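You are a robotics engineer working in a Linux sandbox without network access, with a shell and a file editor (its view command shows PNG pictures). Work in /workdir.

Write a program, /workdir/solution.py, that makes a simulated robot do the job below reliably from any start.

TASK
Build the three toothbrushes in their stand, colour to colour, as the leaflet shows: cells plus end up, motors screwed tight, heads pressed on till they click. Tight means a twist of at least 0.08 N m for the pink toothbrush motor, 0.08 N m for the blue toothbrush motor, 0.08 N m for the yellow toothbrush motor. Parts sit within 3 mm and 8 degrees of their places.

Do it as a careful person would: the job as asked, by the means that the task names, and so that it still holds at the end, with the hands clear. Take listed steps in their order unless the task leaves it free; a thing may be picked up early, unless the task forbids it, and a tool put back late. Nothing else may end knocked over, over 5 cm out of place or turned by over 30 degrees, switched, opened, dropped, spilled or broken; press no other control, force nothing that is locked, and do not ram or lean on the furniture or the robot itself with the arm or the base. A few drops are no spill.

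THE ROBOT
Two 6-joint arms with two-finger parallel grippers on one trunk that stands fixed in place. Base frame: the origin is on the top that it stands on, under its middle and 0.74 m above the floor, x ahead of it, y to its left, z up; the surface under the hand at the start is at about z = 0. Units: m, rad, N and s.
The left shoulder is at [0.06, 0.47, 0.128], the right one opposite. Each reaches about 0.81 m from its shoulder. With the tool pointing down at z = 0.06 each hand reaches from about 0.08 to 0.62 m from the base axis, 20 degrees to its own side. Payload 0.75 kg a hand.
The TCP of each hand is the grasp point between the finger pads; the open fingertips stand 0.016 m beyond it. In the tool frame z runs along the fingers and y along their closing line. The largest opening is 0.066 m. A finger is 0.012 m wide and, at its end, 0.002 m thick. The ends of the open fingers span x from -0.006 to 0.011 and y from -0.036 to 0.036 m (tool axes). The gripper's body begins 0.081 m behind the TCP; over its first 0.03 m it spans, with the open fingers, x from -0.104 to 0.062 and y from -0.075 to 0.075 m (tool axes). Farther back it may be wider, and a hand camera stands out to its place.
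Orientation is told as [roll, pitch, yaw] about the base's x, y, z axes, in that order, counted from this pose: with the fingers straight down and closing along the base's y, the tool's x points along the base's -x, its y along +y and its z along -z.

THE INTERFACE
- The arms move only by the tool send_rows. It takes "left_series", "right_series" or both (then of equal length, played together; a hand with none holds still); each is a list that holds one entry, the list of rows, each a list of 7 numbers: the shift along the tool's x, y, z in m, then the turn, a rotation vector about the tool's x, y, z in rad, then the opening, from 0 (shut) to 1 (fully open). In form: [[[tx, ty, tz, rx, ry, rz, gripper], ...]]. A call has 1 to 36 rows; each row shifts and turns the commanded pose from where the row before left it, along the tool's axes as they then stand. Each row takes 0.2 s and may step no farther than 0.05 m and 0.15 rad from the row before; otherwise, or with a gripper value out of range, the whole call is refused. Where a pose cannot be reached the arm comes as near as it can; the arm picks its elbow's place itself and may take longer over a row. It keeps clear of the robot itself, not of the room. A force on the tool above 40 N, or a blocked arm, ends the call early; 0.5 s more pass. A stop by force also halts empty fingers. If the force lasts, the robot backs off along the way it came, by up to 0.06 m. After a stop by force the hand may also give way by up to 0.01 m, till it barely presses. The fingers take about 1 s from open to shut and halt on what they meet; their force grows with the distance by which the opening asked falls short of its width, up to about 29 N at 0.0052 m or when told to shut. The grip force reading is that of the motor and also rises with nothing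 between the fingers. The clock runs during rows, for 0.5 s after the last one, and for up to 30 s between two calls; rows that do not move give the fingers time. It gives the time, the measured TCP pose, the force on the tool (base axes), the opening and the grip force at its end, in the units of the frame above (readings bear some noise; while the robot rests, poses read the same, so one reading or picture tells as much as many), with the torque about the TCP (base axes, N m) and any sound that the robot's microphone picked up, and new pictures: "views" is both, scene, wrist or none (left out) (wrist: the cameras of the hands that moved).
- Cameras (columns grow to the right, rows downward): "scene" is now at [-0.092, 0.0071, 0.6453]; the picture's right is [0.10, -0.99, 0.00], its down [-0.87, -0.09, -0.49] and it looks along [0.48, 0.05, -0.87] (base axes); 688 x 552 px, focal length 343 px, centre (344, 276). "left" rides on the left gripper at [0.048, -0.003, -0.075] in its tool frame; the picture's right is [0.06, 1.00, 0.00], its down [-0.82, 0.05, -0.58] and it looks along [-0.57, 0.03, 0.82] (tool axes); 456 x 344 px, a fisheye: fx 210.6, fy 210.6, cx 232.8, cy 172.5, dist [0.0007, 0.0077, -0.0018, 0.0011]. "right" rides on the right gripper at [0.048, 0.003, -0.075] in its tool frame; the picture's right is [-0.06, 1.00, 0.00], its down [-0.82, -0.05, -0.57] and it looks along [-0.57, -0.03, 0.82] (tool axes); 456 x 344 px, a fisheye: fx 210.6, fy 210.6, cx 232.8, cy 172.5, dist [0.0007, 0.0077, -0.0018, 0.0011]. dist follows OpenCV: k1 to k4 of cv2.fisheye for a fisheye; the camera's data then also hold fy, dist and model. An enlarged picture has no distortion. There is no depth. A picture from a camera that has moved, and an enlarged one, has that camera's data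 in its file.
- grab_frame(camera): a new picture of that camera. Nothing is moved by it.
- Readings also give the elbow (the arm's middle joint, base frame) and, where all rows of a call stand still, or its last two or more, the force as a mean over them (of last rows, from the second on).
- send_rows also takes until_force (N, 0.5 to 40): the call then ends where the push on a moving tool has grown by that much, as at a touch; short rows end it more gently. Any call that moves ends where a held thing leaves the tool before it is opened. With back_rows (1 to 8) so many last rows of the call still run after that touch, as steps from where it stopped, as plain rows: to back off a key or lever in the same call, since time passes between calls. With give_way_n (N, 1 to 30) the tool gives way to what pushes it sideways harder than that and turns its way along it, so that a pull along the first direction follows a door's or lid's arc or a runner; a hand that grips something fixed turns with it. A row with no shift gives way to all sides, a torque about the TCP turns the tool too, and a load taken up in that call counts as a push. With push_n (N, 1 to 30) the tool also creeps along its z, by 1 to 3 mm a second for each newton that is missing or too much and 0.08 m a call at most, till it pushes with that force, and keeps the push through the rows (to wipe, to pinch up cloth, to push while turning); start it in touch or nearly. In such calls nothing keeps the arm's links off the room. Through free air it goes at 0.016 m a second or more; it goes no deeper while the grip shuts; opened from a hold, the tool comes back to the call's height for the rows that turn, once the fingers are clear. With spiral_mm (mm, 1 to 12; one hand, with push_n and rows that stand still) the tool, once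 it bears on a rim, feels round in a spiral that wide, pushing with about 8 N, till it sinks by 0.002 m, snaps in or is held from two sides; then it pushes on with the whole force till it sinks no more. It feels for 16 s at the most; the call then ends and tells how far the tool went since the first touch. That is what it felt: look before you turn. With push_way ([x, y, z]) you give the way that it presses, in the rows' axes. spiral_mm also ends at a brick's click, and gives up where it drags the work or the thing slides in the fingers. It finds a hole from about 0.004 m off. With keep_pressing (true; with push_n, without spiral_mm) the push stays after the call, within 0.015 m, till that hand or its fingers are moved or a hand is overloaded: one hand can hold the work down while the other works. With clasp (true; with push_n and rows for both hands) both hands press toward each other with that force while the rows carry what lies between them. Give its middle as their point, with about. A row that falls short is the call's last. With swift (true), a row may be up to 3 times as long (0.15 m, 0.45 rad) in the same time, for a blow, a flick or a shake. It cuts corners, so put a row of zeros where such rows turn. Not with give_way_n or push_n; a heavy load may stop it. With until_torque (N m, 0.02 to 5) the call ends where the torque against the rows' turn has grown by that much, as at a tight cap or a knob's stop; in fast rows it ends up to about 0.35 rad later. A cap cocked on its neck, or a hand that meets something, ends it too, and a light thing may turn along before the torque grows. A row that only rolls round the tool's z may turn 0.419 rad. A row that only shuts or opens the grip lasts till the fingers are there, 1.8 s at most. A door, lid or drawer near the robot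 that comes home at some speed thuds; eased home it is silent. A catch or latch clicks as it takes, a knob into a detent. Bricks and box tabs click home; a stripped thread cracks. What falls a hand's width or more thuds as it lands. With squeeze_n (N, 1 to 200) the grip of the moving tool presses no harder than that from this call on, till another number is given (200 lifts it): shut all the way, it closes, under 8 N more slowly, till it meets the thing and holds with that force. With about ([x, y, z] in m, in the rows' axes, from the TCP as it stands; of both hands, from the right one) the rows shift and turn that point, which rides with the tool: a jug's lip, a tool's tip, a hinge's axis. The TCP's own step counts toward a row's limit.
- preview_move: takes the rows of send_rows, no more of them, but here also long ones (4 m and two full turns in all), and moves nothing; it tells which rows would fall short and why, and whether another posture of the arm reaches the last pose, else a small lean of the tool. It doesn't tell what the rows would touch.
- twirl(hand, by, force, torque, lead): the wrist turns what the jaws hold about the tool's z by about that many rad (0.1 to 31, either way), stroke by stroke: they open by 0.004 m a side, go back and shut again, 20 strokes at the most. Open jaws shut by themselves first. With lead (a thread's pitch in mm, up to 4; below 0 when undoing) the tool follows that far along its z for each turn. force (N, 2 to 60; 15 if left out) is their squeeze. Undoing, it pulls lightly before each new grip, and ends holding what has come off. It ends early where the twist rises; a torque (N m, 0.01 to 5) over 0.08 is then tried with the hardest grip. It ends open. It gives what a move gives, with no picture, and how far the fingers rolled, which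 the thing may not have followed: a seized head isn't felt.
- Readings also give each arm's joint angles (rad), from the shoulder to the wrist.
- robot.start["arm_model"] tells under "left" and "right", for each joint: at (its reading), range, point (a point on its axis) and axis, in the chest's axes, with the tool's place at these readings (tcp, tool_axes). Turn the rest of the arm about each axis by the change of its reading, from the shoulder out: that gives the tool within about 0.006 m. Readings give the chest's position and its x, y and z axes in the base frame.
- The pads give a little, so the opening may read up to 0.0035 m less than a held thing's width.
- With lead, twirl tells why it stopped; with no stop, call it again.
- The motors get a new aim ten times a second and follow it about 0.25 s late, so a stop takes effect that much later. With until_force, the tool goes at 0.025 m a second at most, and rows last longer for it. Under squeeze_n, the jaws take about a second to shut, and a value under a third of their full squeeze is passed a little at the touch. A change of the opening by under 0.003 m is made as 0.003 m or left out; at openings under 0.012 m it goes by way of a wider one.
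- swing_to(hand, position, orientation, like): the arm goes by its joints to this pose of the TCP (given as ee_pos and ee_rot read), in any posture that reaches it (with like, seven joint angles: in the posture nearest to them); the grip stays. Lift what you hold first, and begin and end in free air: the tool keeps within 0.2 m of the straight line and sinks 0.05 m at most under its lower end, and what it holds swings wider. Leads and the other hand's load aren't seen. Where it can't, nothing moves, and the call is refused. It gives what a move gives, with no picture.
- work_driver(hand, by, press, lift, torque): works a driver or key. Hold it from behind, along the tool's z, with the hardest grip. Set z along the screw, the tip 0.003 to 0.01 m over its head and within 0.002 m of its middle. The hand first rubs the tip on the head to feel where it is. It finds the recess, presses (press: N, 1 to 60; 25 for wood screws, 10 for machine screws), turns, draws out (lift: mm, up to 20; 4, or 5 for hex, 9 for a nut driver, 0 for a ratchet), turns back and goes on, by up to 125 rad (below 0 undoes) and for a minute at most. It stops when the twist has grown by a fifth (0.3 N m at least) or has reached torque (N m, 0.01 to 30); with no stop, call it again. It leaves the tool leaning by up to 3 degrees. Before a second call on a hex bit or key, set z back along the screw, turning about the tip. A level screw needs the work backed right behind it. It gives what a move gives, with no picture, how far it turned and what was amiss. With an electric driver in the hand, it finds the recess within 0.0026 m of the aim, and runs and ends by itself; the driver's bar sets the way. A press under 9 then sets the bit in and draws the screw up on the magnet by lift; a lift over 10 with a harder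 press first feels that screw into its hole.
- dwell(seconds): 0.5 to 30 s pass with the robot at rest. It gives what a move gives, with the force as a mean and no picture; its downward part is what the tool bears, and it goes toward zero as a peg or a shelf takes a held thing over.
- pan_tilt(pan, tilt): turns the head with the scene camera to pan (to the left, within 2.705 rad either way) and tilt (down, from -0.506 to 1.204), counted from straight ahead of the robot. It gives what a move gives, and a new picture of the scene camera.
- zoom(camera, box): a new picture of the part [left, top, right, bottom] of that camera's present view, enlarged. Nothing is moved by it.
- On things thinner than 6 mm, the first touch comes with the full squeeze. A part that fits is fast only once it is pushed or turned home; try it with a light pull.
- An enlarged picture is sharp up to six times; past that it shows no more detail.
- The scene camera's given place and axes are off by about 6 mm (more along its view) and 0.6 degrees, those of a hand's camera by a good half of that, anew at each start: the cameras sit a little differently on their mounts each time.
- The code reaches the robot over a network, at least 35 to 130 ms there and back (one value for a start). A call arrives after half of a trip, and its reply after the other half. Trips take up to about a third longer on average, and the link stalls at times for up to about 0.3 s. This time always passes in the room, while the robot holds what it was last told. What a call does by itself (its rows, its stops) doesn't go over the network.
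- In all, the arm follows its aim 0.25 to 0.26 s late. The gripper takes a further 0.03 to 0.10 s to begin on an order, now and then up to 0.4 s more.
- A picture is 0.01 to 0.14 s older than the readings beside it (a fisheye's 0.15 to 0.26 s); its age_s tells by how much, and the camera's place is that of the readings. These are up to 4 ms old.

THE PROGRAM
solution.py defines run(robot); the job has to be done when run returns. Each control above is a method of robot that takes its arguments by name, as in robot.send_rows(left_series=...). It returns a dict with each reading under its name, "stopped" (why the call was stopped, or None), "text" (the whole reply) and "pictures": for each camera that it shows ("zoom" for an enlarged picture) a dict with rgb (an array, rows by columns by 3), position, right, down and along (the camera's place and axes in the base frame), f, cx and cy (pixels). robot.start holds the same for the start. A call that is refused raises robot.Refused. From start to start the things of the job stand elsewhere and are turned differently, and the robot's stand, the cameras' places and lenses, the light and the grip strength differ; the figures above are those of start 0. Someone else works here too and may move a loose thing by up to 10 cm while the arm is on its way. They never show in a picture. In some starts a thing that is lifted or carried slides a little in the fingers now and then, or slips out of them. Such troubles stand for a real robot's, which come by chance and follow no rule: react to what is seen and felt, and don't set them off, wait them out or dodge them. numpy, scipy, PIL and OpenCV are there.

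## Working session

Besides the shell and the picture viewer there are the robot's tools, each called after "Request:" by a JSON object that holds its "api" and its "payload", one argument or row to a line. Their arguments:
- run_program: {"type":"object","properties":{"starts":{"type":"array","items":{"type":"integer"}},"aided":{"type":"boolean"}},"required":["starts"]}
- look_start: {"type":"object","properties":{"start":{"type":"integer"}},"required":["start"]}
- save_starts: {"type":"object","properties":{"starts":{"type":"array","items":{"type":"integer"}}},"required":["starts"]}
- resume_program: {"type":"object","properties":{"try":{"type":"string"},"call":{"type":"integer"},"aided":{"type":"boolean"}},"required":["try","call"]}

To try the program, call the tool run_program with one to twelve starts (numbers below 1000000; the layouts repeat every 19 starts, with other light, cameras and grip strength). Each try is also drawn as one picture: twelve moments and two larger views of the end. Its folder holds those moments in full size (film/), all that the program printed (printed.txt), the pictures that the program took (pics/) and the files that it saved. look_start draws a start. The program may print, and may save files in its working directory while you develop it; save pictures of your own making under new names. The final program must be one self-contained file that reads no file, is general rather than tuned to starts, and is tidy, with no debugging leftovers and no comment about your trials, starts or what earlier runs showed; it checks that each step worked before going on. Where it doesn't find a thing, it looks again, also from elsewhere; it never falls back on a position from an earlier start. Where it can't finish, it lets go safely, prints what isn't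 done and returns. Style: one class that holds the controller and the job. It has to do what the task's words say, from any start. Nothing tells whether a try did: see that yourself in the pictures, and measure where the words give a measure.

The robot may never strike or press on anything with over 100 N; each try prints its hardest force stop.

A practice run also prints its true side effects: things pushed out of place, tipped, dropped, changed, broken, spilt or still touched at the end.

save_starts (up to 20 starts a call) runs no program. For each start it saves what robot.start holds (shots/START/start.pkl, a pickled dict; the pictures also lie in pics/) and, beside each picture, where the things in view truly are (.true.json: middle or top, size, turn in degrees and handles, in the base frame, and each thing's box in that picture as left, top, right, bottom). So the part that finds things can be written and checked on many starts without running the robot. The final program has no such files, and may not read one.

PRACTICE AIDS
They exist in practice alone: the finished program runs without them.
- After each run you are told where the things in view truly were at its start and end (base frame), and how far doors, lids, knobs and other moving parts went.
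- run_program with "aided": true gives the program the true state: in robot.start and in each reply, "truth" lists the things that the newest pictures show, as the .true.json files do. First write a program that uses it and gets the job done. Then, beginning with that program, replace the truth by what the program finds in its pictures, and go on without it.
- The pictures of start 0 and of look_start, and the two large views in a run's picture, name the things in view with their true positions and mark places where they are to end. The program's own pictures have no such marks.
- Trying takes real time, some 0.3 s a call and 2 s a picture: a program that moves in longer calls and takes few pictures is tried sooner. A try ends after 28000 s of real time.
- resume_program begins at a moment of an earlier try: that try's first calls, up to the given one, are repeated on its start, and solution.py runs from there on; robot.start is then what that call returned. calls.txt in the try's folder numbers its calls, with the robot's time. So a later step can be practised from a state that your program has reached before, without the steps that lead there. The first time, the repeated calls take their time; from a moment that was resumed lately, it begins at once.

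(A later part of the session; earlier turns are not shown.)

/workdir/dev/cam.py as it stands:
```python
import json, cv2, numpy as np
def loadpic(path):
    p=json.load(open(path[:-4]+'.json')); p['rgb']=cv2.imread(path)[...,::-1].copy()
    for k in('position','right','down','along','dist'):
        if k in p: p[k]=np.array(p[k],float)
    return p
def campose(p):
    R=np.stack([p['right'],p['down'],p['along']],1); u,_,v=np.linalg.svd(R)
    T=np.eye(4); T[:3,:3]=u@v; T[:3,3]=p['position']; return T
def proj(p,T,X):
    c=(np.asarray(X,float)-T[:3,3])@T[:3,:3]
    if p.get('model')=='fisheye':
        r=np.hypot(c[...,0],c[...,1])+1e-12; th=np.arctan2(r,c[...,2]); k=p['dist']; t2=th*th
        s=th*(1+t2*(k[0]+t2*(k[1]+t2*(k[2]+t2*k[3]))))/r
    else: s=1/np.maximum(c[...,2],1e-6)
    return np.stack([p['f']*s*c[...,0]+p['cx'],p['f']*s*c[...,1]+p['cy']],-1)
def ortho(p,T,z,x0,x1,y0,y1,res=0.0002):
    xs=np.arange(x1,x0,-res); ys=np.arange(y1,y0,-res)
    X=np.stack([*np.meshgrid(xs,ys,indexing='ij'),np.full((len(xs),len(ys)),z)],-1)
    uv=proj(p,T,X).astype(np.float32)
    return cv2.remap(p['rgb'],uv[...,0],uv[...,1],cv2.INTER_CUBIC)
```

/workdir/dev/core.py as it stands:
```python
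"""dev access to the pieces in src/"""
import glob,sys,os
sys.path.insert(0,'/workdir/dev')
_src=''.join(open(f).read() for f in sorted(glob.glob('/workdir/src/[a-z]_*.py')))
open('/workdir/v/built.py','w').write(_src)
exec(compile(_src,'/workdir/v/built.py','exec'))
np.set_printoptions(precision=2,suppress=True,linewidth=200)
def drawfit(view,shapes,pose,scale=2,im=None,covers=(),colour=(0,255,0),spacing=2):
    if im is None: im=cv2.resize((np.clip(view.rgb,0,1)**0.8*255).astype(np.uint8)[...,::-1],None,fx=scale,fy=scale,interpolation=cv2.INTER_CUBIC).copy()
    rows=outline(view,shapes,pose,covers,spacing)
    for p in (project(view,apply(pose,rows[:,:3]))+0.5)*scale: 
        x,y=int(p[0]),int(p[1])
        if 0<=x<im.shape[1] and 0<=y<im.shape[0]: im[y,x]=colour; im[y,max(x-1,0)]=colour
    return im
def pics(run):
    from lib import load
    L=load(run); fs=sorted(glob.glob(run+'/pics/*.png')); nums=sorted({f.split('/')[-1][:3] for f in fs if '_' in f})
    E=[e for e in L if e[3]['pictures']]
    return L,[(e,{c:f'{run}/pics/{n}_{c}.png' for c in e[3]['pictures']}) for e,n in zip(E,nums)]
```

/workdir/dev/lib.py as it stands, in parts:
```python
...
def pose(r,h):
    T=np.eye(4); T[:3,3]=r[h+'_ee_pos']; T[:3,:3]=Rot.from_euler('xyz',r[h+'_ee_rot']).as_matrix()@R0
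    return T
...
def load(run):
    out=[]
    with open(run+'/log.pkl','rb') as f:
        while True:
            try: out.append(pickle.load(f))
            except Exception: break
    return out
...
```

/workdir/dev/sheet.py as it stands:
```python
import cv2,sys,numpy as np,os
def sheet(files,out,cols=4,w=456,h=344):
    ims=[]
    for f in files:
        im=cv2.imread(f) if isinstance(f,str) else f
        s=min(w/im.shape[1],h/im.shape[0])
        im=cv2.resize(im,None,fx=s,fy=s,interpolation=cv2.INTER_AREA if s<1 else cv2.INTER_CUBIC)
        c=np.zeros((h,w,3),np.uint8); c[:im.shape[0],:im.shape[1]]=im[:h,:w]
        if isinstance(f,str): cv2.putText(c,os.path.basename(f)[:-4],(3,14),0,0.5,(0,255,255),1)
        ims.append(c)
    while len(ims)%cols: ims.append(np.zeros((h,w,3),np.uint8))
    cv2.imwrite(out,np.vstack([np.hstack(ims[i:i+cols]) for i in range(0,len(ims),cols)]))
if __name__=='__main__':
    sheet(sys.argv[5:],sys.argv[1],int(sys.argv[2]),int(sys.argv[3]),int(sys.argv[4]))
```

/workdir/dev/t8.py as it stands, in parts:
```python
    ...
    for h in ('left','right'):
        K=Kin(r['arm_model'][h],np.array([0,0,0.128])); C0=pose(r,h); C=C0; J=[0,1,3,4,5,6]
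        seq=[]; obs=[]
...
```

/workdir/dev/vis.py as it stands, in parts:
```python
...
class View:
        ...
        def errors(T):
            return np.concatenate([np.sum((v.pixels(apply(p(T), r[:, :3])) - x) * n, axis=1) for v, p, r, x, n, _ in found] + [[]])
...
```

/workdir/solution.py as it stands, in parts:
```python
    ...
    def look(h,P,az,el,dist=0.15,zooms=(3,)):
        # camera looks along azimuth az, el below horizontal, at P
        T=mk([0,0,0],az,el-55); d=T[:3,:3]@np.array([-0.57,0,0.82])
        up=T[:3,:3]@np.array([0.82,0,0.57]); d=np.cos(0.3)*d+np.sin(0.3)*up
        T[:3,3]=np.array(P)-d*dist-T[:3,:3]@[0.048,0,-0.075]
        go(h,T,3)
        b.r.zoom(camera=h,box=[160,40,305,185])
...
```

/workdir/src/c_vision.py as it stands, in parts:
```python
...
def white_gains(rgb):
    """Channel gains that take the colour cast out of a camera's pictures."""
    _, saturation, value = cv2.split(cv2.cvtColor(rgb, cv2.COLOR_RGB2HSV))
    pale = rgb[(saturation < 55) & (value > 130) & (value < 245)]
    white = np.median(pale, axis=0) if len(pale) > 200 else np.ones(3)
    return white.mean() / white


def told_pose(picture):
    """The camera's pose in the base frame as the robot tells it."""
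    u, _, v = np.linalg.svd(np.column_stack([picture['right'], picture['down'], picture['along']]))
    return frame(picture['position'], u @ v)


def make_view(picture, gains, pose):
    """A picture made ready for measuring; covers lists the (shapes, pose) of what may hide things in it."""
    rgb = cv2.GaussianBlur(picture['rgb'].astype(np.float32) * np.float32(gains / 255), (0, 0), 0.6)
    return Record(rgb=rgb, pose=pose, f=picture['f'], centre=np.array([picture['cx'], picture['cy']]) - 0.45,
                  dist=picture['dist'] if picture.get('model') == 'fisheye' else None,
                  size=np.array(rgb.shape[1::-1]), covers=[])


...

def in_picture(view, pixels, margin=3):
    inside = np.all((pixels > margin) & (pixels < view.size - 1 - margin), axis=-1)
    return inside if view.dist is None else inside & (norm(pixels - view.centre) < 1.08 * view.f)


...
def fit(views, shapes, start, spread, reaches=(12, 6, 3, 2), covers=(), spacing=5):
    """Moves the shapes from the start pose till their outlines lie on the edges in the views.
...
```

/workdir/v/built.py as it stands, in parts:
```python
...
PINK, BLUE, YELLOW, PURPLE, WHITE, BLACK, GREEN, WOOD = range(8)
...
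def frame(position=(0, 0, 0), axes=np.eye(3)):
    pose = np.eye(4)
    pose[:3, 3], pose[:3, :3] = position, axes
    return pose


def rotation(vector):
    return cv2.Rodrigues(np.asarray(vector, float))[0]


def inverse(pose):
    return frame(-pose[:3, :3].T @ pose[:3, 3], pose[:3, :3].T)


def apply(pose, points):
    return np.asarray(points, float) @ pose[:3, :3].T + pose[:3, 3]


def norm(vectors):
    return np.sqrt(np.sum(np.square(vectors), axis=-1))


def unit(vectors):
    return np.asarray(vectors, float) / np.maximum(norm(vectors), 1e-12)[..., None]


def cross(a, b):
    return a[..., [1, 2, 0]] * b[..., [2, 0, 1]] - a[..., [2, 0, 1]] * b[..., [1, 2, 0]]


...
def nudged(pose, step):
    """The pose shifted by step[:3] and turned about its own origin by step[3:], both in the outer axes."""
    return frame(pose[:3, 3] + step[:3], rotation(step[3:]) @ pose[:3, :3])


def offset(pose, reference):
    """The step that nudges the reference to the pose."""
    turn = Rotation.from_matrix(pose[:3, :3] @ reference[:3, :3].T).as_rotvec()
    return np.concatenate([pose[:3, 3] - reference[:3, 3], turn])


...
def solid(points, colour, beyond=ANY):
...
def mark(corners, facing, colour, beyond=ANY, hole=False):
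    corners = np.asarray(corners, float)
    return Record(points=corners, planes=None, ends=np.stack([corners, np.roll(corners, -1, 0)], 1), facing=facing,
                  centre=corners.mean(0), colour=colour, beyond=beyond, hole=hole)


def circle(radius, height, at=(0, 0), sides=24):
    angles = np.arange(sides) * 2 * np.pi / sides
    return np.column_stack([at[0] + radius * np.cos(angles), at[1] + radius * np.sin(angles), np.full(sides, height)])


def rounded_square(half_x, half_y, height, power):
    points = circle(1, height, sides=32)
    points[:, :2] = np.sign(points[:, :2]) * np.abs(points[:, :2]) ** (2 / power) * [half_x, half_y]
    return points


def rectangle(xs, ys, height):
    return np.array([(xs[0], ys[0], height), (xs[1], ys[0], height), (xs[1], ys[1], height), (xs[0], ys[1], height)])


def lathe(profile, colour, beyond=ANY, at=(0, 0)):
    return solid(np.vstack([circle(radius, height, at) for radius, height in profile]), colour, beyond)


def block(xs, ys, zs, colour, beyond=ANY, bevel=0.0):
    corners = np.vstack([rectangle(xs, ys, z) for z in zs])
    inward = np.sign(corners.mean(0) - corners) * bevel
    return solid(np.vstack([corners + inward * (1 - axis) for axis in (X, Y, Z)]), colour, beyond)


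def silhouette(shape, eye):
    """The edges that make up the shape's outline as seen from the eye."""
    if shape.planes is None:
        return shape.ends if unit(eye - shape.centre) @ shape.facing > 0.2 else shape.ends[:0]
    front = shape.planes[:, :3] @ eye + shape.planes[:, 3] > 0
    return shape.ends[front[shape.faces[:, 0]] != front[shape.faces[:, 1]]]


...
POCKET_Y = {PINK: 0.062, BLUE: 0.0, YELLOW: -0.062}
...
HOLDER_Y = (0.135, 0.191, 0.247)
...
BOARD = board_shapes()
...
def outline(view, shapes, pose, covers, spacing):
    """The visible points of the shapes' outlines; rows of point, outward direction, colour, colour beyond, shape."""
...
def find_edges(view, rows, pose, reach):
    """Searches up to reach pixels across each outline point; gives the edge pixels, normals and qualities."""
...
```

View /workdir/v/a.png

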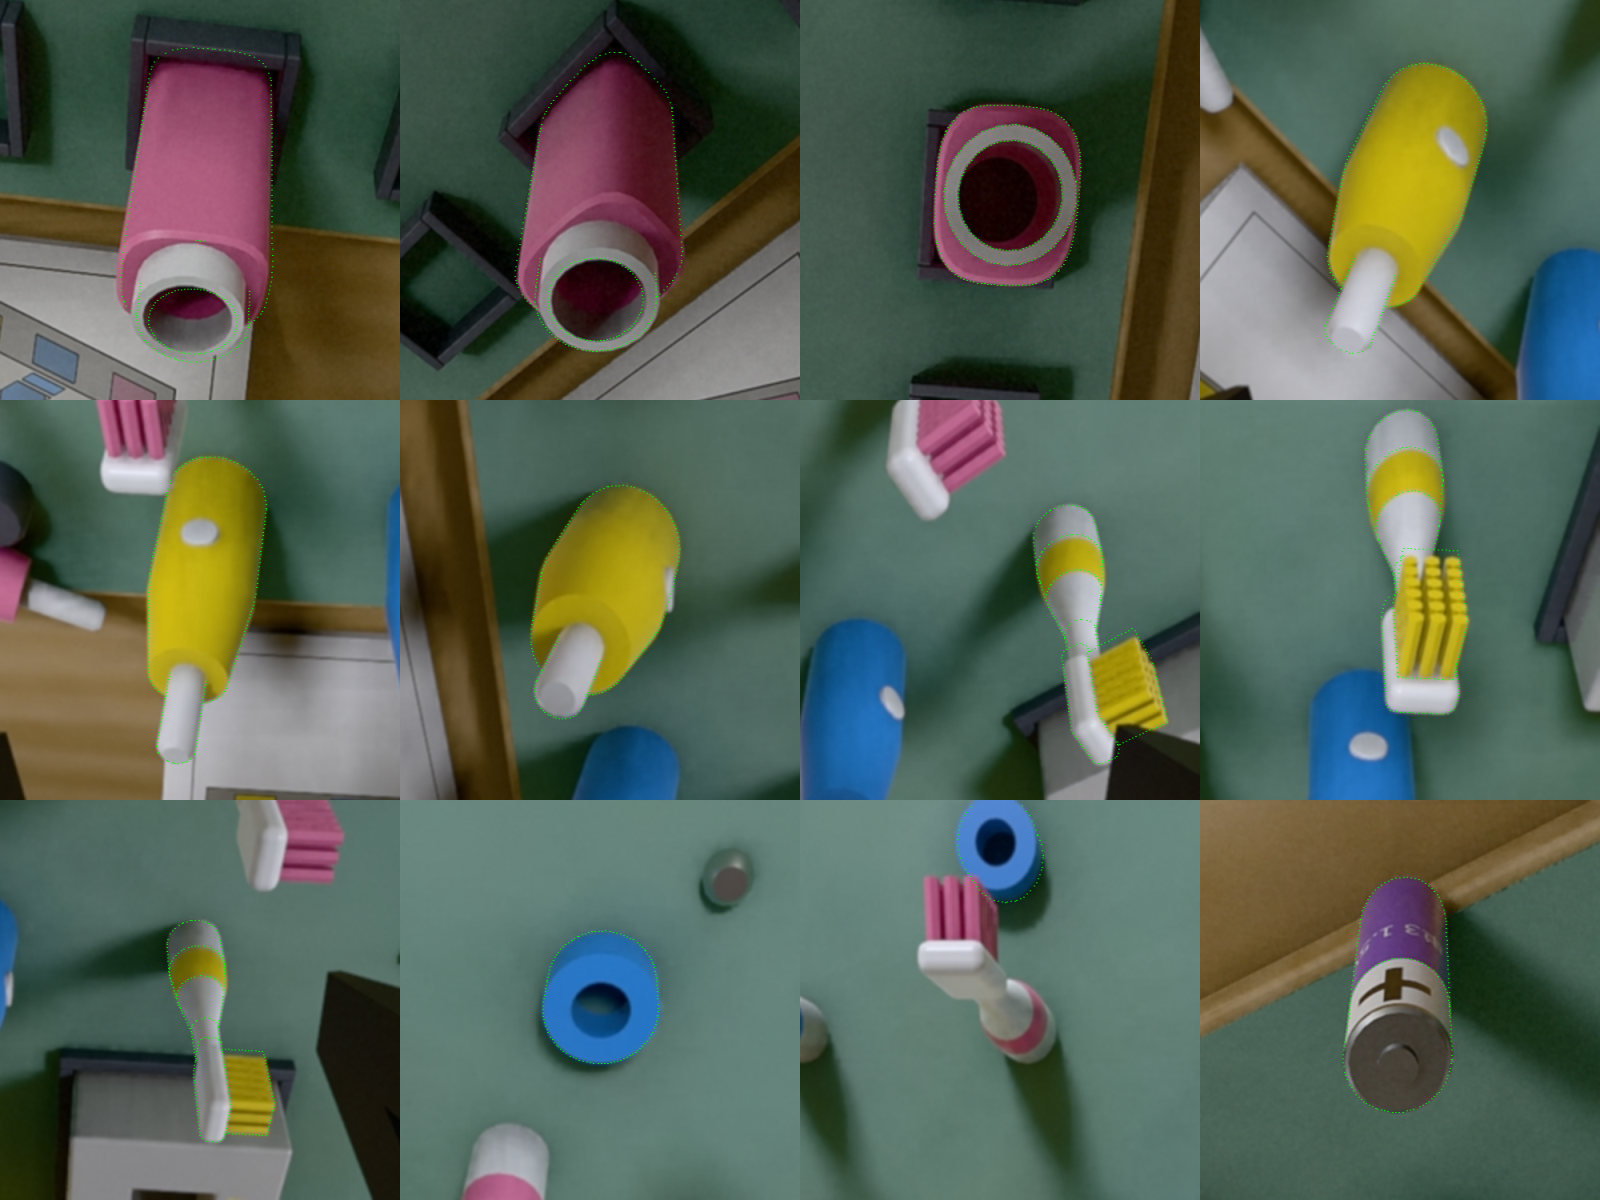

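```bash
cd /workdir; python3 - <<'E'
s=open('src/c_vision.py').read()
s=s.replace('''def in_picture(''','''def rays(view, pixels):
    """The directions in which the pixels look."""
    flat = (np.asarray(pixels, float) - view.centre) / view.f
    if view.dist is None:
        return unit(np.concatenate([flat, np.ones_like(flat[..., :1])], axis=-1)) @ view.pose[:3, :3].T
    angle = bent = norm(flat)[..., None]
    for _ in range(3):
        angle = bent / np.polyval([*view.dist[::-1], 1], angle ** 2)
    return np.concatenate([unit(flat) * np.sin(angle), np.cos(angle)], axis=-1) @ view.pose[:3, :3].T


def in_picture(''')
open('src/c_vision.py','w').write(s)
E
cat > dev/s3.py <<'E'
from core import *
from cam import loadpic
from sheet import sheet
import pickle,glob
G=dict(sx=30,sy=94,sb=0.6,fx=34,fy=98,fz=18,mx=92.3,my=277.1,mz=14.5,nx=15.5,ny=17.2,nz=22,cr=11.5,cz=30,pr=9.5,pz=23,l0=-26.3,l1=-15.3,lw=13,fw=17.3,f0=23.3,f1=46.7,
 hr=7,b0=13.5,b1=25.6,r1=5.8,z2=40,r2=3.1,p0=50,w=5.4,t0=-2.4,t1=2.6,top=75,bx=-11.2,bw=4.2,bz0=54,bz1=72, mr=12.6,mz1=31,mr2=9,mz2=60,rs=4,ch=1.2,
 ha=11.4,hb=13,pw=3.2,cb=1.6,ct=1.5,hh=62,rn=9.5,rb=7.5)
def models(G):
    g=Record(**{k:v/1000 for k,v in G.items()}); g.pw=G['pw']
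    B=[block((-g.sx,g.sx),(-g.sy,g.sy),(0.014,0.05),WHITE,GREEN,g.sb),block((-g.fx,g.fx),(-g.fy,g.fy),(0.014,g.fz),BLACK,GREEN),
       mark(rectangle((-g.mx,g.mx),(-g.my,g.my),g.mz),Z,GREEN,WOOD)]
    for y in HOLDER_Y:
        B+=[block((0.06-g.nx,0.06+g.nx),(y-g.ny,y+g.ny),(0.014,g.nz),BLACK,GREEN),lathe([(g.cr,0.014),(g.cr,g.cz)],BLACK,GREEN,(-0.03,y)),lathe([(g.pr,0.014),(g.pr,g.pz)],BLACK,GREEN,(0.06,-y))]
    for c,y in POCKET_Y.items():
        B+=[mark(rectangle((g.l0,g.l1),(y-g.lw,y+g.lw),0.05),Z,c,WHITE),mark(rectangle((g.f0,g.f1),(y-g.fw,y+g.fw),-g.sx)[:,::-1],-X,c,WHITE)]
    def head(c,y):
        L=lambda pr,col:lathe([(r,z+0.014) for r,z in pr],col,at=(0,y))
        return [L([(g.hr,0),(g.hr,g.b0)],WHITE),L([(g.hr,g.b0),(g.r1,g.b1)],c),L([(g.r1,g.b1),(g.r2,g.z2)],WHITE),L([(g.r2,g.z2),(g.r2-0.0003,g.p0+0.001)],WHITE),
          block((g.t0,g.t1),(y-g.w,y+g.w),(g.p0+0.014,g.top+0.014),WHITE,bevel=0.001),block((g.bx,g.t0),(y-g.bw,y+g.bw),(g.bz0+0.014,g.bz1+0.014),c)]
    def motor(c,y):
        L=lambda pr,col:lathe([(r,z+0.014) for r,z in pr],col,at=(0.06,y))
        return [L([(g.mr,0),(g.mr,g.mz1),(g.mr2,g.mz2)],c),L([(g.rs,g.mz2-0.001),(g.rs,0.082-g.ch),(g.rs-g.ch,0.082)],WHITE)]
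    rs=lambda d,z:rounded_square(g.ha-d,g.hb-d,z+0.014,g.pw)+[0.06,0.191,0]
    Hd=[solid(np.vstack([rs(g.cb,0),rs(0,g.cb*1.3),rs(0,g.hh-g.ct),rs(g.ct,g.hh)]),PINK),lathe([(g.rn,g.hh+0.013),(g.rn,0.084)],WHITE,at=(0.06,0.191)),mark(circle(g.rb,0.084,(0.06,0.191)),Z,WHITE,hole=True)]
    H=head(YELLOW,-0.135)+head(PINK,-0.191)+head(BLUE,-0.247)
    return {'15':B+H+Hd+motor(BLUE,-0.135)+motor(YELLOW,-0.191),'x':B+H+Hd}
M=models(G); S=[]
for run in ('runs/008_start15','runs/008_start0','runs/007_start15','runs/007_start7'):
    L,P=pics(run); hd=[t for t in L[0][3]['truth'] if 'pink bristled' in t['name']][0]['centre']; B=frame((hd[0]+0.002,hd[1]+0.191,0))
    for i,(e,f) in enumerate(P):
        if '008' in run:
            if 'zoom' not in f or (run.endswith('t0') and e[0]>=14) or (e[0]>13 and e[2]['camera']=='right'): continue
            h=e[2]['camera']; fs=[P[i-1][1][h],f['zoom']]
        else:
            if e[1]!='send_rows' or i%3: continue
            h=list(f)[0]; fs=[f[h]]
        g=white_gains(loadpic(P[0][1][h])['rgb']); ps=[loadpic(x) for x in fs]; vs=[make_view(p,g,inverse(B)@told_pose(ps[0])) for p in ps]
        key='15' if run.endswith('15') else 'x'
        r=fit(vs[:1],BOARD,np.eye(4),np.diag([0.02]*3+[0.1]*3)**2,(24,16,10,6,3,2))
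        if r.hits>90: S.append(Record(vs=vs,pose=r.pose,key=key))
print(len(S))
def resid(seen,shapes,pose):
    out=[]
    for v,rows,px,n,q in seen:
        eye=apply(inverse(pose),v.pose[:3,3]); d=rays(v,px)@pose[:3,:3]; o=np.zeros(len(rows))
        for k in np.unique(rows[:,8]).astype(int):
            s=shapes[k]; e=silhouette(s,eye) if s.planes is not None else s.ends; m=rows[:,8]==k
            N=unit(cross(e[:,0]-eye,e[:,1]-eye)); N*=-np.sign(N@(s.centre-eye))[:,None]
            o[m]=(d[m]@N.T).max(1)*v.f
        out.append(o)
    return np.concatenate(out)
keys=list(G); G0=dict(G)
for it,reach in enumerate((5,4,3,3,3)):
    Ms=[models({**G,k:G[k]+0.02}) for k in keys]; M=models(G); H=np.eye(len(keys))/1.0**2; b=H@np.array([G[k]-G0[k] for k in keys]); E=[]
    for s in S:
        f=fit(s.vs,M[s.key],s.pose,np.diag([0.02]*3+[0.1]*3)**2,(reach,reach),spacing=6); s.pose=f.pose
        e=resid(f.seen,M[s.key],s.pose); w=np.concatenate([x[4] for x in f.seen])/(1+(e/(reach/3))**2)**2
        A=np.column_stack([(resid(f.seen,m[s.key],s.pose)-e)/0.02 for m in Ms]); C=np.column_stack([(resid(f.seen,M[s.key],nudged(s.pose,1e-5*d))-e)/1e-5 for d in np.eye(6)])
        K=np.linalg.inv(C.T*w@C); AC=A.T*w@C
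        H+=A.T*w@A-AC@K@AC.T; b+=A.T*w@e-AC@K@(C.T*w@e); E.append(e)
    x=-np.linalg.solve(H,b); G={k:G[k]+d for k,d in zip(keys,x)}
    print(1.48*np.median(abs(np.concatenate(E))),abs(x).max())
print({k:round(float(v),2) for k,v in G.items()})
sheet([drawfit(s.vs[-1],M[s.key],s.pose,2) for s in S[:9:3]+S[7:8]+S[-2:]],'v/a.png',3,600,600)
E
time python3 dev/s3.py
```

```text
47
0.48643292712539743 2.259077033831181
0.28540619538255063 0.7105050206286689
0.26577338198884365 0.27693272221809
0.26239199952564785 0.49227236565995797
0.2632191223241025 0.17785713981581655
{'sx': 30.14, 'sy': 94.11, 'sb': 1.34, 'fx': 34.34, 'fy': 98.53, 'fz': 19.08, 'mx': 92.02, 'my': 276.9, 'mz': 14.3, 'nx': 14.9, 'ny': 16.84, 'nz': 22.13, 'cr': 11.46, 'cz': 28.17, 'pr': 9.0, 'pz': 23.9, 'l0': -26.27, 'l1': -15.62, 'lw': 12.79, 'fw': 17.23, 'f0': 23.69, 'f1': 46.53, 'hr': 7.12, 'b0': 15.34, 'b1': 26.9, 'r1': 5.8, 'z2': 39.16, 'r2': 3.19, 'p0': 52.31, 'w': 5.3, 't0': -1.9, 't1': 3.08, 'top': 75.6, 'bx': -11.0, 'bw': 4.21, 'bz0': 56.88, 'bz1': 73.03, 'mr': 12.64, 'mz1': 34.0, 'mr2': 8.93, 'mz2': 59.58, 'rs': 4.04, 'ch': 1.89, 'ha': 11.05, 'hb': 13.02, 'pw': 3.19, 'cb': 1.6, 'ct': 2.32, 'hh': 62.97, 'rn': 9.54, 'rb': 7.49}
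real	0m25.939s
user	0m30.447s
sys	0m0.256s
```

```bash
cd /workdir
cat > src/b_things.py <<'E'
# ---------------------------------------------------------------------------------------------------------------------
# The things of the job

COLOUR_NAMES = {PINK: 'pink', BLUE: 'blue', YELLOW: 'yellow', PURPLE: 'dry'}
POCKET_Y = {PINK: 0.062, BLUE: 0.0, YELLOW: -0.062}
BOARD_HALF, BOARD_TOP, STAND_TOP = np.array([0.095, 0.280]), 0.014, 0.050
HOLDER_Y = (0.135, 0.191, 0.247)


def board_shapes():
    shapes = [block((-0.0301, 0.0301), (-0.0941, 0.0941), (BOARD_TOP, STAND_TOP), WHITE, GREEN, 0.0013),
              block((-0.0343, 0.0343), (-0.0985, 0.0985), (BOARD_TOP, 0.019), BLACK, GREEN),
              mark(rectangle((-0.092, 0.092), (-0.2769, 0.2769), 0.0143), Z, GREEN, WOOD)]
    for y in HOLDER_Y:
        shapes += [block((0.0451, 0.0749), (y - 0.0168, y + 0.0168), (BOARD_TOP, 0.022), BLACK, GREEN),
                   lathe([(0.0115, BOARD_TOP), (0.0115, 0.028)], BLACK, GREEN, (-0.030, y)),
                   lathe([(0.009, BOARD_TOP), (0.009, 0.024)], BLACK, GREEN, (0.060, -y))]
    for colour, y in POCKET_Y.items():
        front = rectangle((0.0236, 0.0465), (y - 0.0172, y + 0.0172), -0.0301)[:, ::-1]
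        shapes += [mark(rectangle((-0.0263, -0.0156), (y - 0.0128, y + 0.0128), STAND_TOP), Z, colour, WHITE),
                   mark(front, -X, colour, WHITE)]
    return shapes


def part_shapes(kind, colour):
    if kind == 'handle':
        body = [rounded_square(0.0111 - inset, 0.0130 - inset, height, 3.2)
                for inset, height in ((0.0016, 0), (0, 0.002), (0, 0.0605), (0.0016, 0.0623))]
        return [solid(np.vstack(body), colour), lathe([(0.0095, 0.0615), (0.0095, 0.070)], WHITE),
                mark(circle(0.0075, 0.070), Z, WHITE, hole=True)]
    if kind == 'cell':
        return [lathe([(0.0071, 0), (0.0071, 0.0338)], PURPLE), lathe([(0.0071, 0.0338), (0.0071, 0.0487)], WHITE)]
    if kind == 'motor':
        return [lathe([(0.0126, 0), (0.0126, 0.034), (0.009, 0.0598)], colour),
                lathe([(0.004, 0.059), (0.004, 0.080), (0.0024, 0.082)], WHITE)]
    if kind == 'ring':
        return [lathe([(0.009, 0), (0.009, 0.008)], colour)]
    return [lathe([(0.0071, 0), (0.0071, 0.015)], WHITE), lathe([(0.0071, 0.015), (0.0058, 0.0267)], colour),
            lathe([(0.0058, 0.0267), (0.0032, 0.039)], WHITE), lathe([(0.0032, 0.038), (0.0029, 0.053)], WHITE),
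            block((-0.0022, 0.0028), (-0.0053, 0.0053), (0.052, 0.0753), WHITE, bevel=0.001),
            block((-0.011, -0.0022), (-0.0042, 0.0042), (0.0565, 0.0728), colour)]


BOARD = board_shapes()


E
cat > src/d_arm.py <<'E'
# ---------------------------------------------------------------------------------------------------------------------
# The arms. Joint angles come in two kinds: as read from the motors, and true, with the estimated errors added.

TOOL_DOWN = np.diag([-1.0, 1.0, -1.0])
JOINTS = [0, 1, 3, 4, 5, 6]
JOINT_PLAY = np.array([0.002, 0.008, 0.006, 0.0025, 0.003, 0.002])
BASE, OFFSETS, SAG, EYE, LOCAL = slice(0, 6), slice(6, 12), slice(12, 16), slice(16, 22), slice(22, 28)
ERROR_SPREAD = np.concatenate([[0.012, 0.012, 0.004, 0.012, 0.012, 0.03], [0.035] * 6, [0.008, 0.012, 0.03, 0.03],
                               [0.004] * 3, [0.005] * 3, [0.0015, 0.0015, 0.002, 0.003, 0.003, 0.003]])


def tool_reading(reply, name):
    turn = Rotation.from_euler('xyz', reply[name + '_ee_rot']).as_matrix()
    return frame(reply[name + '_ee_pos'], turn @ TOOL_DOWN)


def make_arm(start, name):
    model = start['arm_model'][name]
    points, tcp = np.array(model['point'])[JOINTS], np.array(model['tcp'])
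    angles, side = np.array(model['at'])[JOINTS], -np.sign(model['axis'][0][2])
    upper = points[2] - points[1]
    heading = rotation(-side * angles[0] * Z) @ X
    return Record(name=name, side=side, limits=np.array(model['range'])[JOINTS],
                  shoulder=points[1] + start['chest position'], lean=np.arctan2(upper @ heading, upper[2]) - angles[1],
                  lengths=(norm(upper), norm(points[4] - points[2]), norm(tcp - points[4])),
                  eye=inverse(tool_reading(start, name)) @ told_pose(start['pictures'][name]),
                  base=np.eye(4), errors=np.zeros(len(ERROR_SPREAD)), spread=np.diag(ERROR_SPREAD ** 2), sighted=None,
                  read=None, aim=None, way=np.zeros(6), droop=np.zeros(6), grip=1.0, opening=None, load=None)


def turns(axis, angles):
    skew = cross(np.eye(3), axis)
    angles = np.asarray(angles)[..., None, None]
    return np.eye(3) + np.sin(angles) * skew + (1 - np.cos(angles)) * (skew @ skew)


def links(arm, joints):
    """Elbow, wrist, tool pose and the joints' gravity loads in the base frame, for any number of joint vectors."""
    q = np.moveaxis(joints, -1, 0)
    spin = -arm.side * Z
    waist = turns(spin, q[0])
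    upper = (waist @ turns(Y, q[1] + arm.lean))[..., 2] * arm.lengths[0]
    forearm = waist @ turns(Y, q[1] + q[2]) @ turns(spin, q[3])
    axes = forearm @ turns(Y, q[4]) @ turns(spin, q[5])
    fore, hand = forearm[..., 2] * arm.lengths[1], axes[..., 2] * arm.lengths[2]
    tool = np.zeros(q.shape[1:] + (4, 4))
    tool[..., :3, :3], tool[..., :3, 3], tool[..., 3, 3] = axes, arm.shoulder + upper + fore + hand, 1
    moments = (20 * upper + 12.5 * fore + 4.4 * hand, 12.5 * fore + 4.4 * hand, 4.4 * hand, 4.4 * hand)
    hinges = (waist[..., 1], waist[..., 1], forearm @ spin, forearm[..., 1])
    loads = np.stack([np.sum(hinge * cross(moment, -Z), axis=-1) for hinge, moment in zip(hinges, moments)], axis=-1)
    return Record(elbow=arm.shoulder + upper, wrist=arm.shoulder + upper + fore, tool=tool, loads=loads)


def solve_joints(arm, tools):
    """The joint angles, elbow up, for any number of tool poses in the base frame; out of reach the arm is straight."""
    upper, fore, hand = arm.lengths
    wrist = tools[..., :3, 3] - tools[..., :3, 2] * hand - arm.shoulder
    heading, distance = np.arctan2(wrist[..., 1], wrist[..., 0]), norm(wrist)
    pitch = np.arctan2(norm(wrist[..., :2]), wrist[..., 2])

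    def corner(near, far):
        return np.arccos(np.clip((near ** 2 + distance ** 2 - far ** 2) / (2 * near * distance), -1, 1))
    shoulder, forearm = pitch - corner(upper, fore) - arm.lean, pitch + corner(fore, upper)
    rest = np.swapaxes(turns(Z, heading) @ turns(Y, forearm), -1, -2) @ tools[..., :3, :3]
    return np.stack([-arm.side * heading, shoulder, forearm - shoulder,
                     -arm.side * np.arctan2(rest[..., 1, 2], rest[..., 0, 2]),
                     np.arccos(np.clip(rest[..., 2, 2], -1, 1)),
                     -arm.side * np.arctan2(rest[..., 2, 1], -rest[..., 2, 0])], axis=-1)


def joint_errors(arm, joints, errors):
    sag = links(arm, joints).loads * errors[SAG]
    return errors[OFFSETS] + errors[LOCAL] + np.pad(sag, [(0, 0)] * (sag.ndim - 1) + [(1, 1)])


def base_pose(arm, errors):
    """Where the base frame lies in the world, as far as this arm is concerned."""
    return nudged(arm.base @ frame(arm.shoulder), errors[BASE]) @ frame(-arm.shoulder)


def true_joints(arm):
    return arm.read + joint_errors(arm, arm.read, arm.errors)


def read_joints(arm, joints):
    """What the motors read when the joints truly stand at these angles."""
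    return joints - joint_errors(arm, joints - joint_errors(arm, joints, arm.errors), arm.errors)


def tool_pose(arm, joints=None):
    return base_pose(arm, arm.errors) @ links(arm, true_joints(arm) if joints is None else joints).tool


def joints_for(arm, tools):
    return solve_joints(arm, inverse(base_pose(arm, arm.errors)) @ tools)


def eye_pose(arm, errors):
    """The hand camera's pose in the tool frame."""
    return nudged(arm.eye, errors[EYE])


def camera_pose(arm, errors):
    tool = links(arm, arm.read + joint_errors(arm, arm.read, errors)).tool
    return base_pose(arm, errors) @ tool @ eye_pose(arm, errors)


def forget_local_errors(arm):
    """The part of the joint errors that no rule explains fades as the arm moves away from its last sighting."""
    kept = 0.0 if arm.sighted is None else np.exp(-norm(arm.read - arm.sighted) / 1.5)
    fade = np.ones(len(arm.errors))
    fade[LOCAL] = kept
    arm.errors = arm.errors * fade
    arm.spread = arm.spread * np.outer(fade, fade) + np.diag((1 - fade ** 2) * ERROR_SPREAD ** 2)
    arm.sighted = arm.read


def error_slopes(arm, seen_pose):
    """How the pose seen_pose(errors) changes with each of the arm's errors."""
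    now = seen_pose(arm.errors)
    steps = np.eye(len(arm.errors)) * 1e-6
    return np.column_stack([offset(seen_pose(arm.errors + step), now) / 1e-6 for step in steps])


def learn_errors(arm, slopes, found, information):
    """Kalman update of the arm's errors from a pose that was found this step away from where it was expected."""
    gain = arm.spread @ slopes.T @ np.linalg.solve(np.eye(6) + information @ slopes @ arm.spread @ slopes.T, information)
    arm.errors = arm.errors + gain @ found
    arm.spread = arm.spread - gain @ slopes @ arm.spread
    arm.spread = (arm.spread + arm.spread.T) / 2


E
cat > dev/s4.py <<'E'
from core import *
from cam import loadpic
import glob,pickle
def sight(arm,views,verbose=False):
    forget_local_errors(arm)
    cam=camera_pose(arm,arm.errors)
    for v in views: v.pose=cam
    seen=lambda e:cam@inverse(camera_pose(arm,e))
    J=error_slopes(arm,seen); S=J@arm.spread@J.T
    sd=np.sqrt(np.trace(S[:3,:3]))
    r=fit(views,BOARD,np.eye(4),4*S+np.diag([0.001]*3+[0.004]*3)**2,(24,16,10,6,3,2) if sd>0.006 else (8,4,2,2))
    y=offset(r.pose,np.eye(4)); H=r.information
    before=camera_pose(arm,arm.errors)
    learn_errors(arm,J,y,H*0.5)
    after=camera_pose(arm,arm.errors)
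    return r,offset(after,before),offset(inverse(r.pose)@cam,after),y@np.linalg.solve(S+np.linalg.inv(H+1e-3*np.eye(6)),y)
if __name__=='__main__':
  out={};R=[]
  for run in sorted(glob.glob('runs/007_*')):
    L,P=pics(run); st=dict(L[0][3]); st['pictures']={c:loadpic(f) for c,f in P[0][1].items()}
    hd=[t for t in st['truth'] if 'pink bristled' in t['name']][0]['centre']; B=frame((hd[0]+0.002,hd[1]+0.191,0))
    for h in('left','right'):
        arm=make_arm(st,h); arm.base=inverse(B); g=white_gains(st['pictures'][h]['rgb']); k=0
        for e,f in P[1:]:
            if h not in f or e[1]!='send_rows': continue
            arm.read=solve_joints(arm,tool_reading(e[3],h))
            assert abs(arm.read-np.array(e[3][h+'_joint angles'])[JOINTS]).max()<0.01
            r,d,rest,chi=sight(arm,[make_view(loadpic(f[h]),g,None)]); k+=1
            if k>11 and k<24: R.append([*d,*rest,chi,r.share])
            if run.endswith('t0') and h=='left' and k>6: print(k,r.hits,round(r.share,2),d*1000,round(chi))
        print(run[-3:],h,(arm.errors[:22]*1000).round(0).astype(int),(np.sqrt(np.diag(arm.spread))[EYE]*1000).round(1))
        out[run,h]=(arm.eye,eye_pose(arm,arm.errors),arm.spread[EYE,EYE])
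  R=np.array(R); print(np.sqrt((R[:,:12]**2).mean(0))*1000,np.median(R[:,12]),R[:,12].max(),R[:,13].min())
  pickle.dump(out,open('v/eyes.pkl','wb'))
E
time python3 dev/s4.py
```

```text
7 187 0.55 [ 0.0182 -0.045   0.0432 -0.1675  0.0238  0.0491] 1
8 175 0.57 [-0.4238 -0.9347 -0.6034 -1.4639  1.8441  0.1223] 0
9 213 0.64 [-0.6699  1.0092  0.6982  1.1534  4.2287 -0.8757] 3
10 175 0.54 [ 0.7982 -0.0264 -0.0611 -1.412  -1.5559 -0.2386] 1
11 131 0.59 [ 0.4985  0.3054 -0.5464  0.797   0.2287  0.7885] 1
12 161 0.62 [ 0.5095 -0.1058 -0.6336  0.7904  2.4335  0.3046] 2
13 144 0.66 [-1.0699 -0.7832  1.1248 -8.5122 -3.6433 -1.291 ] 4
14 126 0.79 [-0.2194 -0.0306  0.208  -0.449   0.6862 -0.8203] 0
15 115 0.79 [-0.1197 -0.0481  0.117  -0.1948  0.7063 -0.5558] 1
16 214 0.75 [ 0.4005  0.3145  0.0469  0.6834 -0.3338  0.9127] 1
17 134 0.69 [-0.3225 -0.0959  0.2029 -1.4789 -1.0094 -1.3324] 1
18 183 0.7 [ 0.2935  0.1094 -0.2756  1.2657  0.5503  0.8086] 1
19 137 0.45 [ 0.1353 -0.2345 -0.0469 -1.2698 -0.8433 -0.8358] 1
20 138 0.65 [-0.2105 -0.2716  0.338  -0.092  -2.1932 -0.5006] 1
21 144 0.54 [ 0.0429  0.0372 -0.1544  0.2818 -0.0822 -0.5123] 0
22 127 0.43 [-0.0547  0.0078 -0.0193  0.1942  0.4275 -0.1303] 0
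23 208 0.65 [-0.0081  0.0976  0.2254  0.1548  0.1431  0.1395] 0
24 206 0.63 [-0.1227 -0.0722  0.2716 -0.7    -0.9057  0.1267] 0
25 206 0.62 [-0.1081 -0.0294  0.0104  0.1733 -0.3453  0.048 ] 0
26 206 0.62 [-0.0888 -0.0089 -0.0567  0.2517 -0.1139 -0.3216] 2
27 204 0.62 [-0.0306 -0.0081  0.0214 -0.0995 -0.1351 -0.2633] 1
28 207 0.63 [-0.0218  0.0063 -0.0095  0.1621 -0.0785 -0.1412] 1
rt0 left [ -1   0  -1  -4  14   4  -4  -2   9  25  -7 -27   0  -2  -6  -1  -2  -1  -4   3  -4   1] [0.4 0.4 0.9 1.6 1.9 4.9]
rt0 right [  7  -1  -1   9  15  -3  -5  -3   9  37  22 -29   0  -2   2  -3  -4  -2  -1   1  -4  -1] [0.4 0.5 1.1 1.6 1.8 4.9]
rt1 left [ 7 -1 -1 -4 16  0 -1 -2  7 10 43 21  0 -3 -5 -1  4  5 -6  5 -2  0] [0.5 0.5 1.  1.7 2.  4.9]
rt1 right [ -1   0   1   0  11   0   1   5  -8   0 -10 -24   0   1  -5  -5  -3  -1  -1   0  -1   0] [0.5 0.6 0.9 1.7 2.2 4.9]
t12 left [  5  -3   0  -6  11  -5   6  -6  13 -20  12  21   1  -2   3  -2   2   2  -3   0   3  -1] [0.5 0.6 1.  1.7 2.2 4.9]
t12 right [ 2  1 -2  1  7 -1 -1 -5  6  3 10 40  0 -2 -5 -3 -1  0  2  7 -1  1] [0.4 0.5 0.8 1.5 1.9 4.9]
t15 left [ -5   2  -1  -5   4   7  -7   3   6  50 -21 -13   0  -3  -3   2   1   1  -2   3  -1   0] [0.4 0.4 0.9 1.7 1.9 4.9]
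t15 right [  7   5   0   1   2  13  13  -1   6 -80  14 -44   0   1   3  -5   3   2   0   2  -3  -1] [0.5 0.5 0.9 1.6 2.  4.9]
rt7 left [ -2   2   0  -2  11   4  -3   2   3  28 -12 -11   0  -2   0   4   7  -2 -11   3  -2   0] [0.5 0.5 0.9 1.8 2.2 4.9]
rt7 right [ -2   1  -1   7  14  -2  -3  -6  -3  20 -17 -51   0   1   0  -4   1  -4  -4  -2  -5  -1] [0.5 0.5 1.  1.7 2.  4.9]
[0.3743 0.3919 0.3889 1.7087 1.5049 1.3007 0.3547 0.2093 0.29   0.9732 1.6004 0.5446] 0.5666629059973098 11.42486475953473 0.304635761589404
real	0m10.681s
user	0m10.402s
sys	0m0.229s
```

```bash
cd /workdir; python3 - <<'E'
s=open('src/d_arm.py').read()
a=s.index('ERROR_SPREAD ='); b=s.index('\n\n\ndef tool_reading')
s=s[:a]+'''ERROR_SPREAD = np.array([0.012, 0.012, 0.004, 0.010, 0.014, 0.030, 0.008, 0.008, 0.010, 0.040, 0.025, 0.035,
                         0.002, 0.003, 0.006, 0.006, 0.004, 0.004, 0.005, 0.004, 0.004, 0.004,
                         0.0008, 0.0008, 0.001, 0.002, 0.002, 0.002])'''+s[b:]
open('src/d_arm.py','w').write(s)
E
python3 dev/s4.py | tail -11
cat > dev/s5.py <<'E'
from core import *
from cam import loadpic
from sheet import sheet
import glob,pickle
E=pickle.load(open('v/eyes.pkl','rb'))
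G=dict(z=16,xa=-2,xb=8,yi=-0.1,yo=1.55,xa2=-13,xb2=13.7,yi2=1,yo2=15.4,yob=15.4,yib=1)
def fingers(G,half):
    g=Record(**{k:v/1000 for k,v in G.items()}); out=[]
    for s in(1,-1):
        P=np.array([[x,y,g.z] for x in(g.xa,g.xb) for y in(g.yi,g.yo)]+[[g.xa2,g.yi2,-0.014],[g.xa2,g.yo2,-0.014],[g.xb2,g.yib,-0.014],[g.xb2,g.yob,-0.014]])
        P[:,1]=s*(P[:,1]+half); f=solid(P,BLACK); keep=f.ends[:,:,2].max(1)>0; f.ends=f.ends[keep]; f.faces=f.faces[keep]; out.append(f)
    return out
S=[]
for run in sorted(glob.glob('runs/007_*')):
    L,P=pics(run)
    for h in ('left','right'):
        gains=white_gains(loadpic(P[0][1][h])['rgb']); vs=[]
        for e,f in P:
            if e[1]=='zoom' and e[2]['camera']==h and len(vs)<3:
                vs.append((make_view(loadpic(f['zoom']),gains,E[run,h][1]),L[e[0]-1][3][h+'_opening']/2))
        S.append(Record(vs=vs,eye0=E[run,h][1],eye=E[run,h][1],W=np.linalg.inv(E[run,h][2])))
def resid(seen,G,eye):
    out=[]
    for v,half,rows,px in seen:
        v.pose=eye; d=rays(v,px); o=np.zeros(len(rows)); sh=fingers(G,half)
        for k in (0,1):
            s=sh[k]; e=silhouette(s,eye[:3,3]); m=rows[:,8]==k
            N=unit(cross(e[:,0]-eye[:3,3],e[:,1]-eye[:3,3])); N*=-np.sign(N@(s.centre-eye[:3,3]))[:,None]
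            o[m]=(d[m]@N.T).max(1)*v.f
        out.append(o)
    return np.concatenate(out)
keys=list(G); G0=dict(G)
for reach in (16,10,6,4,3,3):
    H=np.eye(len(keys))/2.0**2; H[0,0]=1/0.3**2; b=H@np.array([G[k]-G0[k] for k in keys]); Es=[]
    for s in S:
        seen=[]
        for v,half in s.vs:
            v.pose=s.eye; rows=outline(v,fingers(G,half),np.eye(4),(),8); px,n,q=find_edges(v,rows,np.eye(4),reach); seen.append((v,half,rows[q>0.2],px[q>0.2]))
        e=resid(seen,G,s.eye); w=1/(1+(e/(reach/2))**2)**2/max(1,reach/4)**2
        A=np.column_stack([(resid(seen,{**G,k:G[k]+0.02},s.eye)-e)/0.02 for k in keys]); C=np.column_stack([(resid(seen,G,nudged(s.eye,1e-5*d))-e)/1e-5 for d in np.eye(6)])
        s.K=np.linalg.inv(C.T*w@C+s.W); s.AC=A.T*w@C; s.g=C.T*w@e+s.W@offset(s.eye,s.eye0)
        H+=A.T*w@A-s.AC@s.K@s.AC.T; b+=A.T*w@e-s.AC@s.K@s.g; Es.append(e)
    x=-np.linalg.solve(H,b); G={k:G[k]+d for k,d in zip(keys,x)}
    for s in S: s.eye=nudged(s.eye,-s.K@(s.g+s.AC.T@x))
    print(1.48*np.median(abs(np.concatenate(Es))),abs(x).max())
print({k:round(float(v),2) for k,v in G.items()},np.sqrt(np.diag(np.linalg.inv(H))))
for s in S: print(offset(s.eye,s.eye0)*1000,[round(o*2000,1) for v,o in s.vs])
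ims=[]
for v,o in S[0].vs[1:]: v.pose=S[0].eye; v.rgb=v.rgb**0.5; ims.append(drawfit(v,fingers(G,o),np.eye(4),2))
sheet(ims,'v/a.png',2,800,800)
E
time python3 dev/s5.py
```

```text
rt0 left [ -1   1   0  -6  13   8   0  -1   2  25  -7 -27   0  -1  -3  -1  -2  -1  -4   3  -3   0] [0.4 0.4 0.8 1.3 1.5 4. ]
rt0 right [  6  -1   0   8  16  -8  -1   0   2  36  22 -30   0  -2   0  -3  -4  -2  -1   1  -3   0] [0.3 0.4 0.9 1.3 1.5 4. ]
rt1 left [ 7  0 -1 -4 16  0  0 -2  2  9 42 22  0 -2 -2 -2  3  5 -5  5 -2  0] [0.4 0.4 0.8 1.3 1.6 4. ]
rt1 right [ -1   1   1  -1  11   0   0   1  -1  -1 -11 -25   0   0  -2  -2  -3  -1   0   0  -1   0] [0.4 0.5 0.8 1.4 1.8 4. ]
t12 left [  4  -2   0  -7  13  -9   0  -1   3 -22  13  21   0  -1   1  -3   2   2  -3   0   3   0] [0.4 0.4 0.8 1.4 1.7 4. ]
t12 right [ 2  0 -1  2  6 -1  0 -1  2  4 10 41  0 -1 -3 -3 -1  0  3  7 -1  1] [0.3 0.4 0.7 1.2 1.5 4. ]
t15 left [ -5   2   0  -5   5  14  -1   1   0  50 -21 -13   0  -2  -2   1   1   1  -2   3  -1   0] [0.3 0.4 0.7 1.3 1.5 4. ]
t15 right [  6   5   0   0   3  24   1   0   5 -81  14 -45   0   1   2  -3   3   2   0   2  -3  -1] [0.4 0.4 0.7 1.3 1.6 4. ]
rt7 left [ -3   1   0  -2  11   7   0   0  -1  28 -12 -11   0  -1  -1   0   7  -2 -11   3  -1   0] [0.4 0.4 0.7 1.4 1.7 4. ]
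rt7 right [ -3   0  -1   7  15  -5  -1  -2  -2  19 -17 -52   0   0   0  -3   1  -4  -4  -2  -5  -1] [0.4 0.4 0.8 1.3 1.6 4. ]
[0.2327 0.2089 0.2221 1.0871 0.9619 0.7664 0.3239 0.2118 0.3119 0.9841 1.4337 0.6869] 0.684116479702279 24.545757264426793 0.304635761589404
2.8128109926727776 1.5744171555559847
0.6284545976928816 0.26802487308452
0.30120978514248226 0.1730445672492838
0.24373101912940612 0.07792959173416537
0.2199534404582046 0.029186263759056547
0.21503216108739412 0.009885791500918678
{'z': 15.35, 'xa': -1.59, 'xb': 8.44, 'yi': -0.06, 'yo': 1.5, 'xa2': -12.0, 'xb2': 14.26, 'yi2': 2.86, 'yo2': 15.4, 'yob': 14.66, 'yib': 1.0} [0.1998 0.1235 0.1145 0.0275 0.1339 0.184  0.1672 0.0544 2.     0.3608 2.    ]
[-0.0867 -0.4505  0.2564 -0.2244 -0.1119 -4.3931] [65.9, 40.2, 19.9]
[ 0.0123 -0.3085  0.5965  0.4815  0.1303 -5.4224] [65.9, 40.2, 19.9]
[ 0.2534 -0.462   0.9595 -0.9408 -0.0084  3.3219] [66.0, 40.0, 20.0]
[-0.1638  0.2638  0.6409  0.3144  0.4852  5.596 ] [66.0, 40.0, 20.0]
[-0.3693 -1.013   0.1206 -0.0301  0.7427 -7.7446] [66.0, 39.9, 20.1]
[-0.1422 -0.0105  0.5124  0.4122  0.3054  0.2153] [66.0, 39.9, 20.1]
[-0.1507 -0.3255  0.3591 -0.571   0.3926 -0.9318] [65.9, 40.0, 19.8]
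[ 0.0418 -0.1572  0.4112  0.0806 -0.3801 -0.9053] [65.9, 40.0, 19.8]
[ 0.2551 -0.6899  0.0534  0.19   -0.0196 -4.4345] [66.0, 39.9, 20.1]
[-0.0044 -0.0913  0.5228  0.1926 -0.0572  1.0341] [66.0, 39.9, 20.1]
real	0m2.592s
user	0m2.634s
sys	0m0.148s
```

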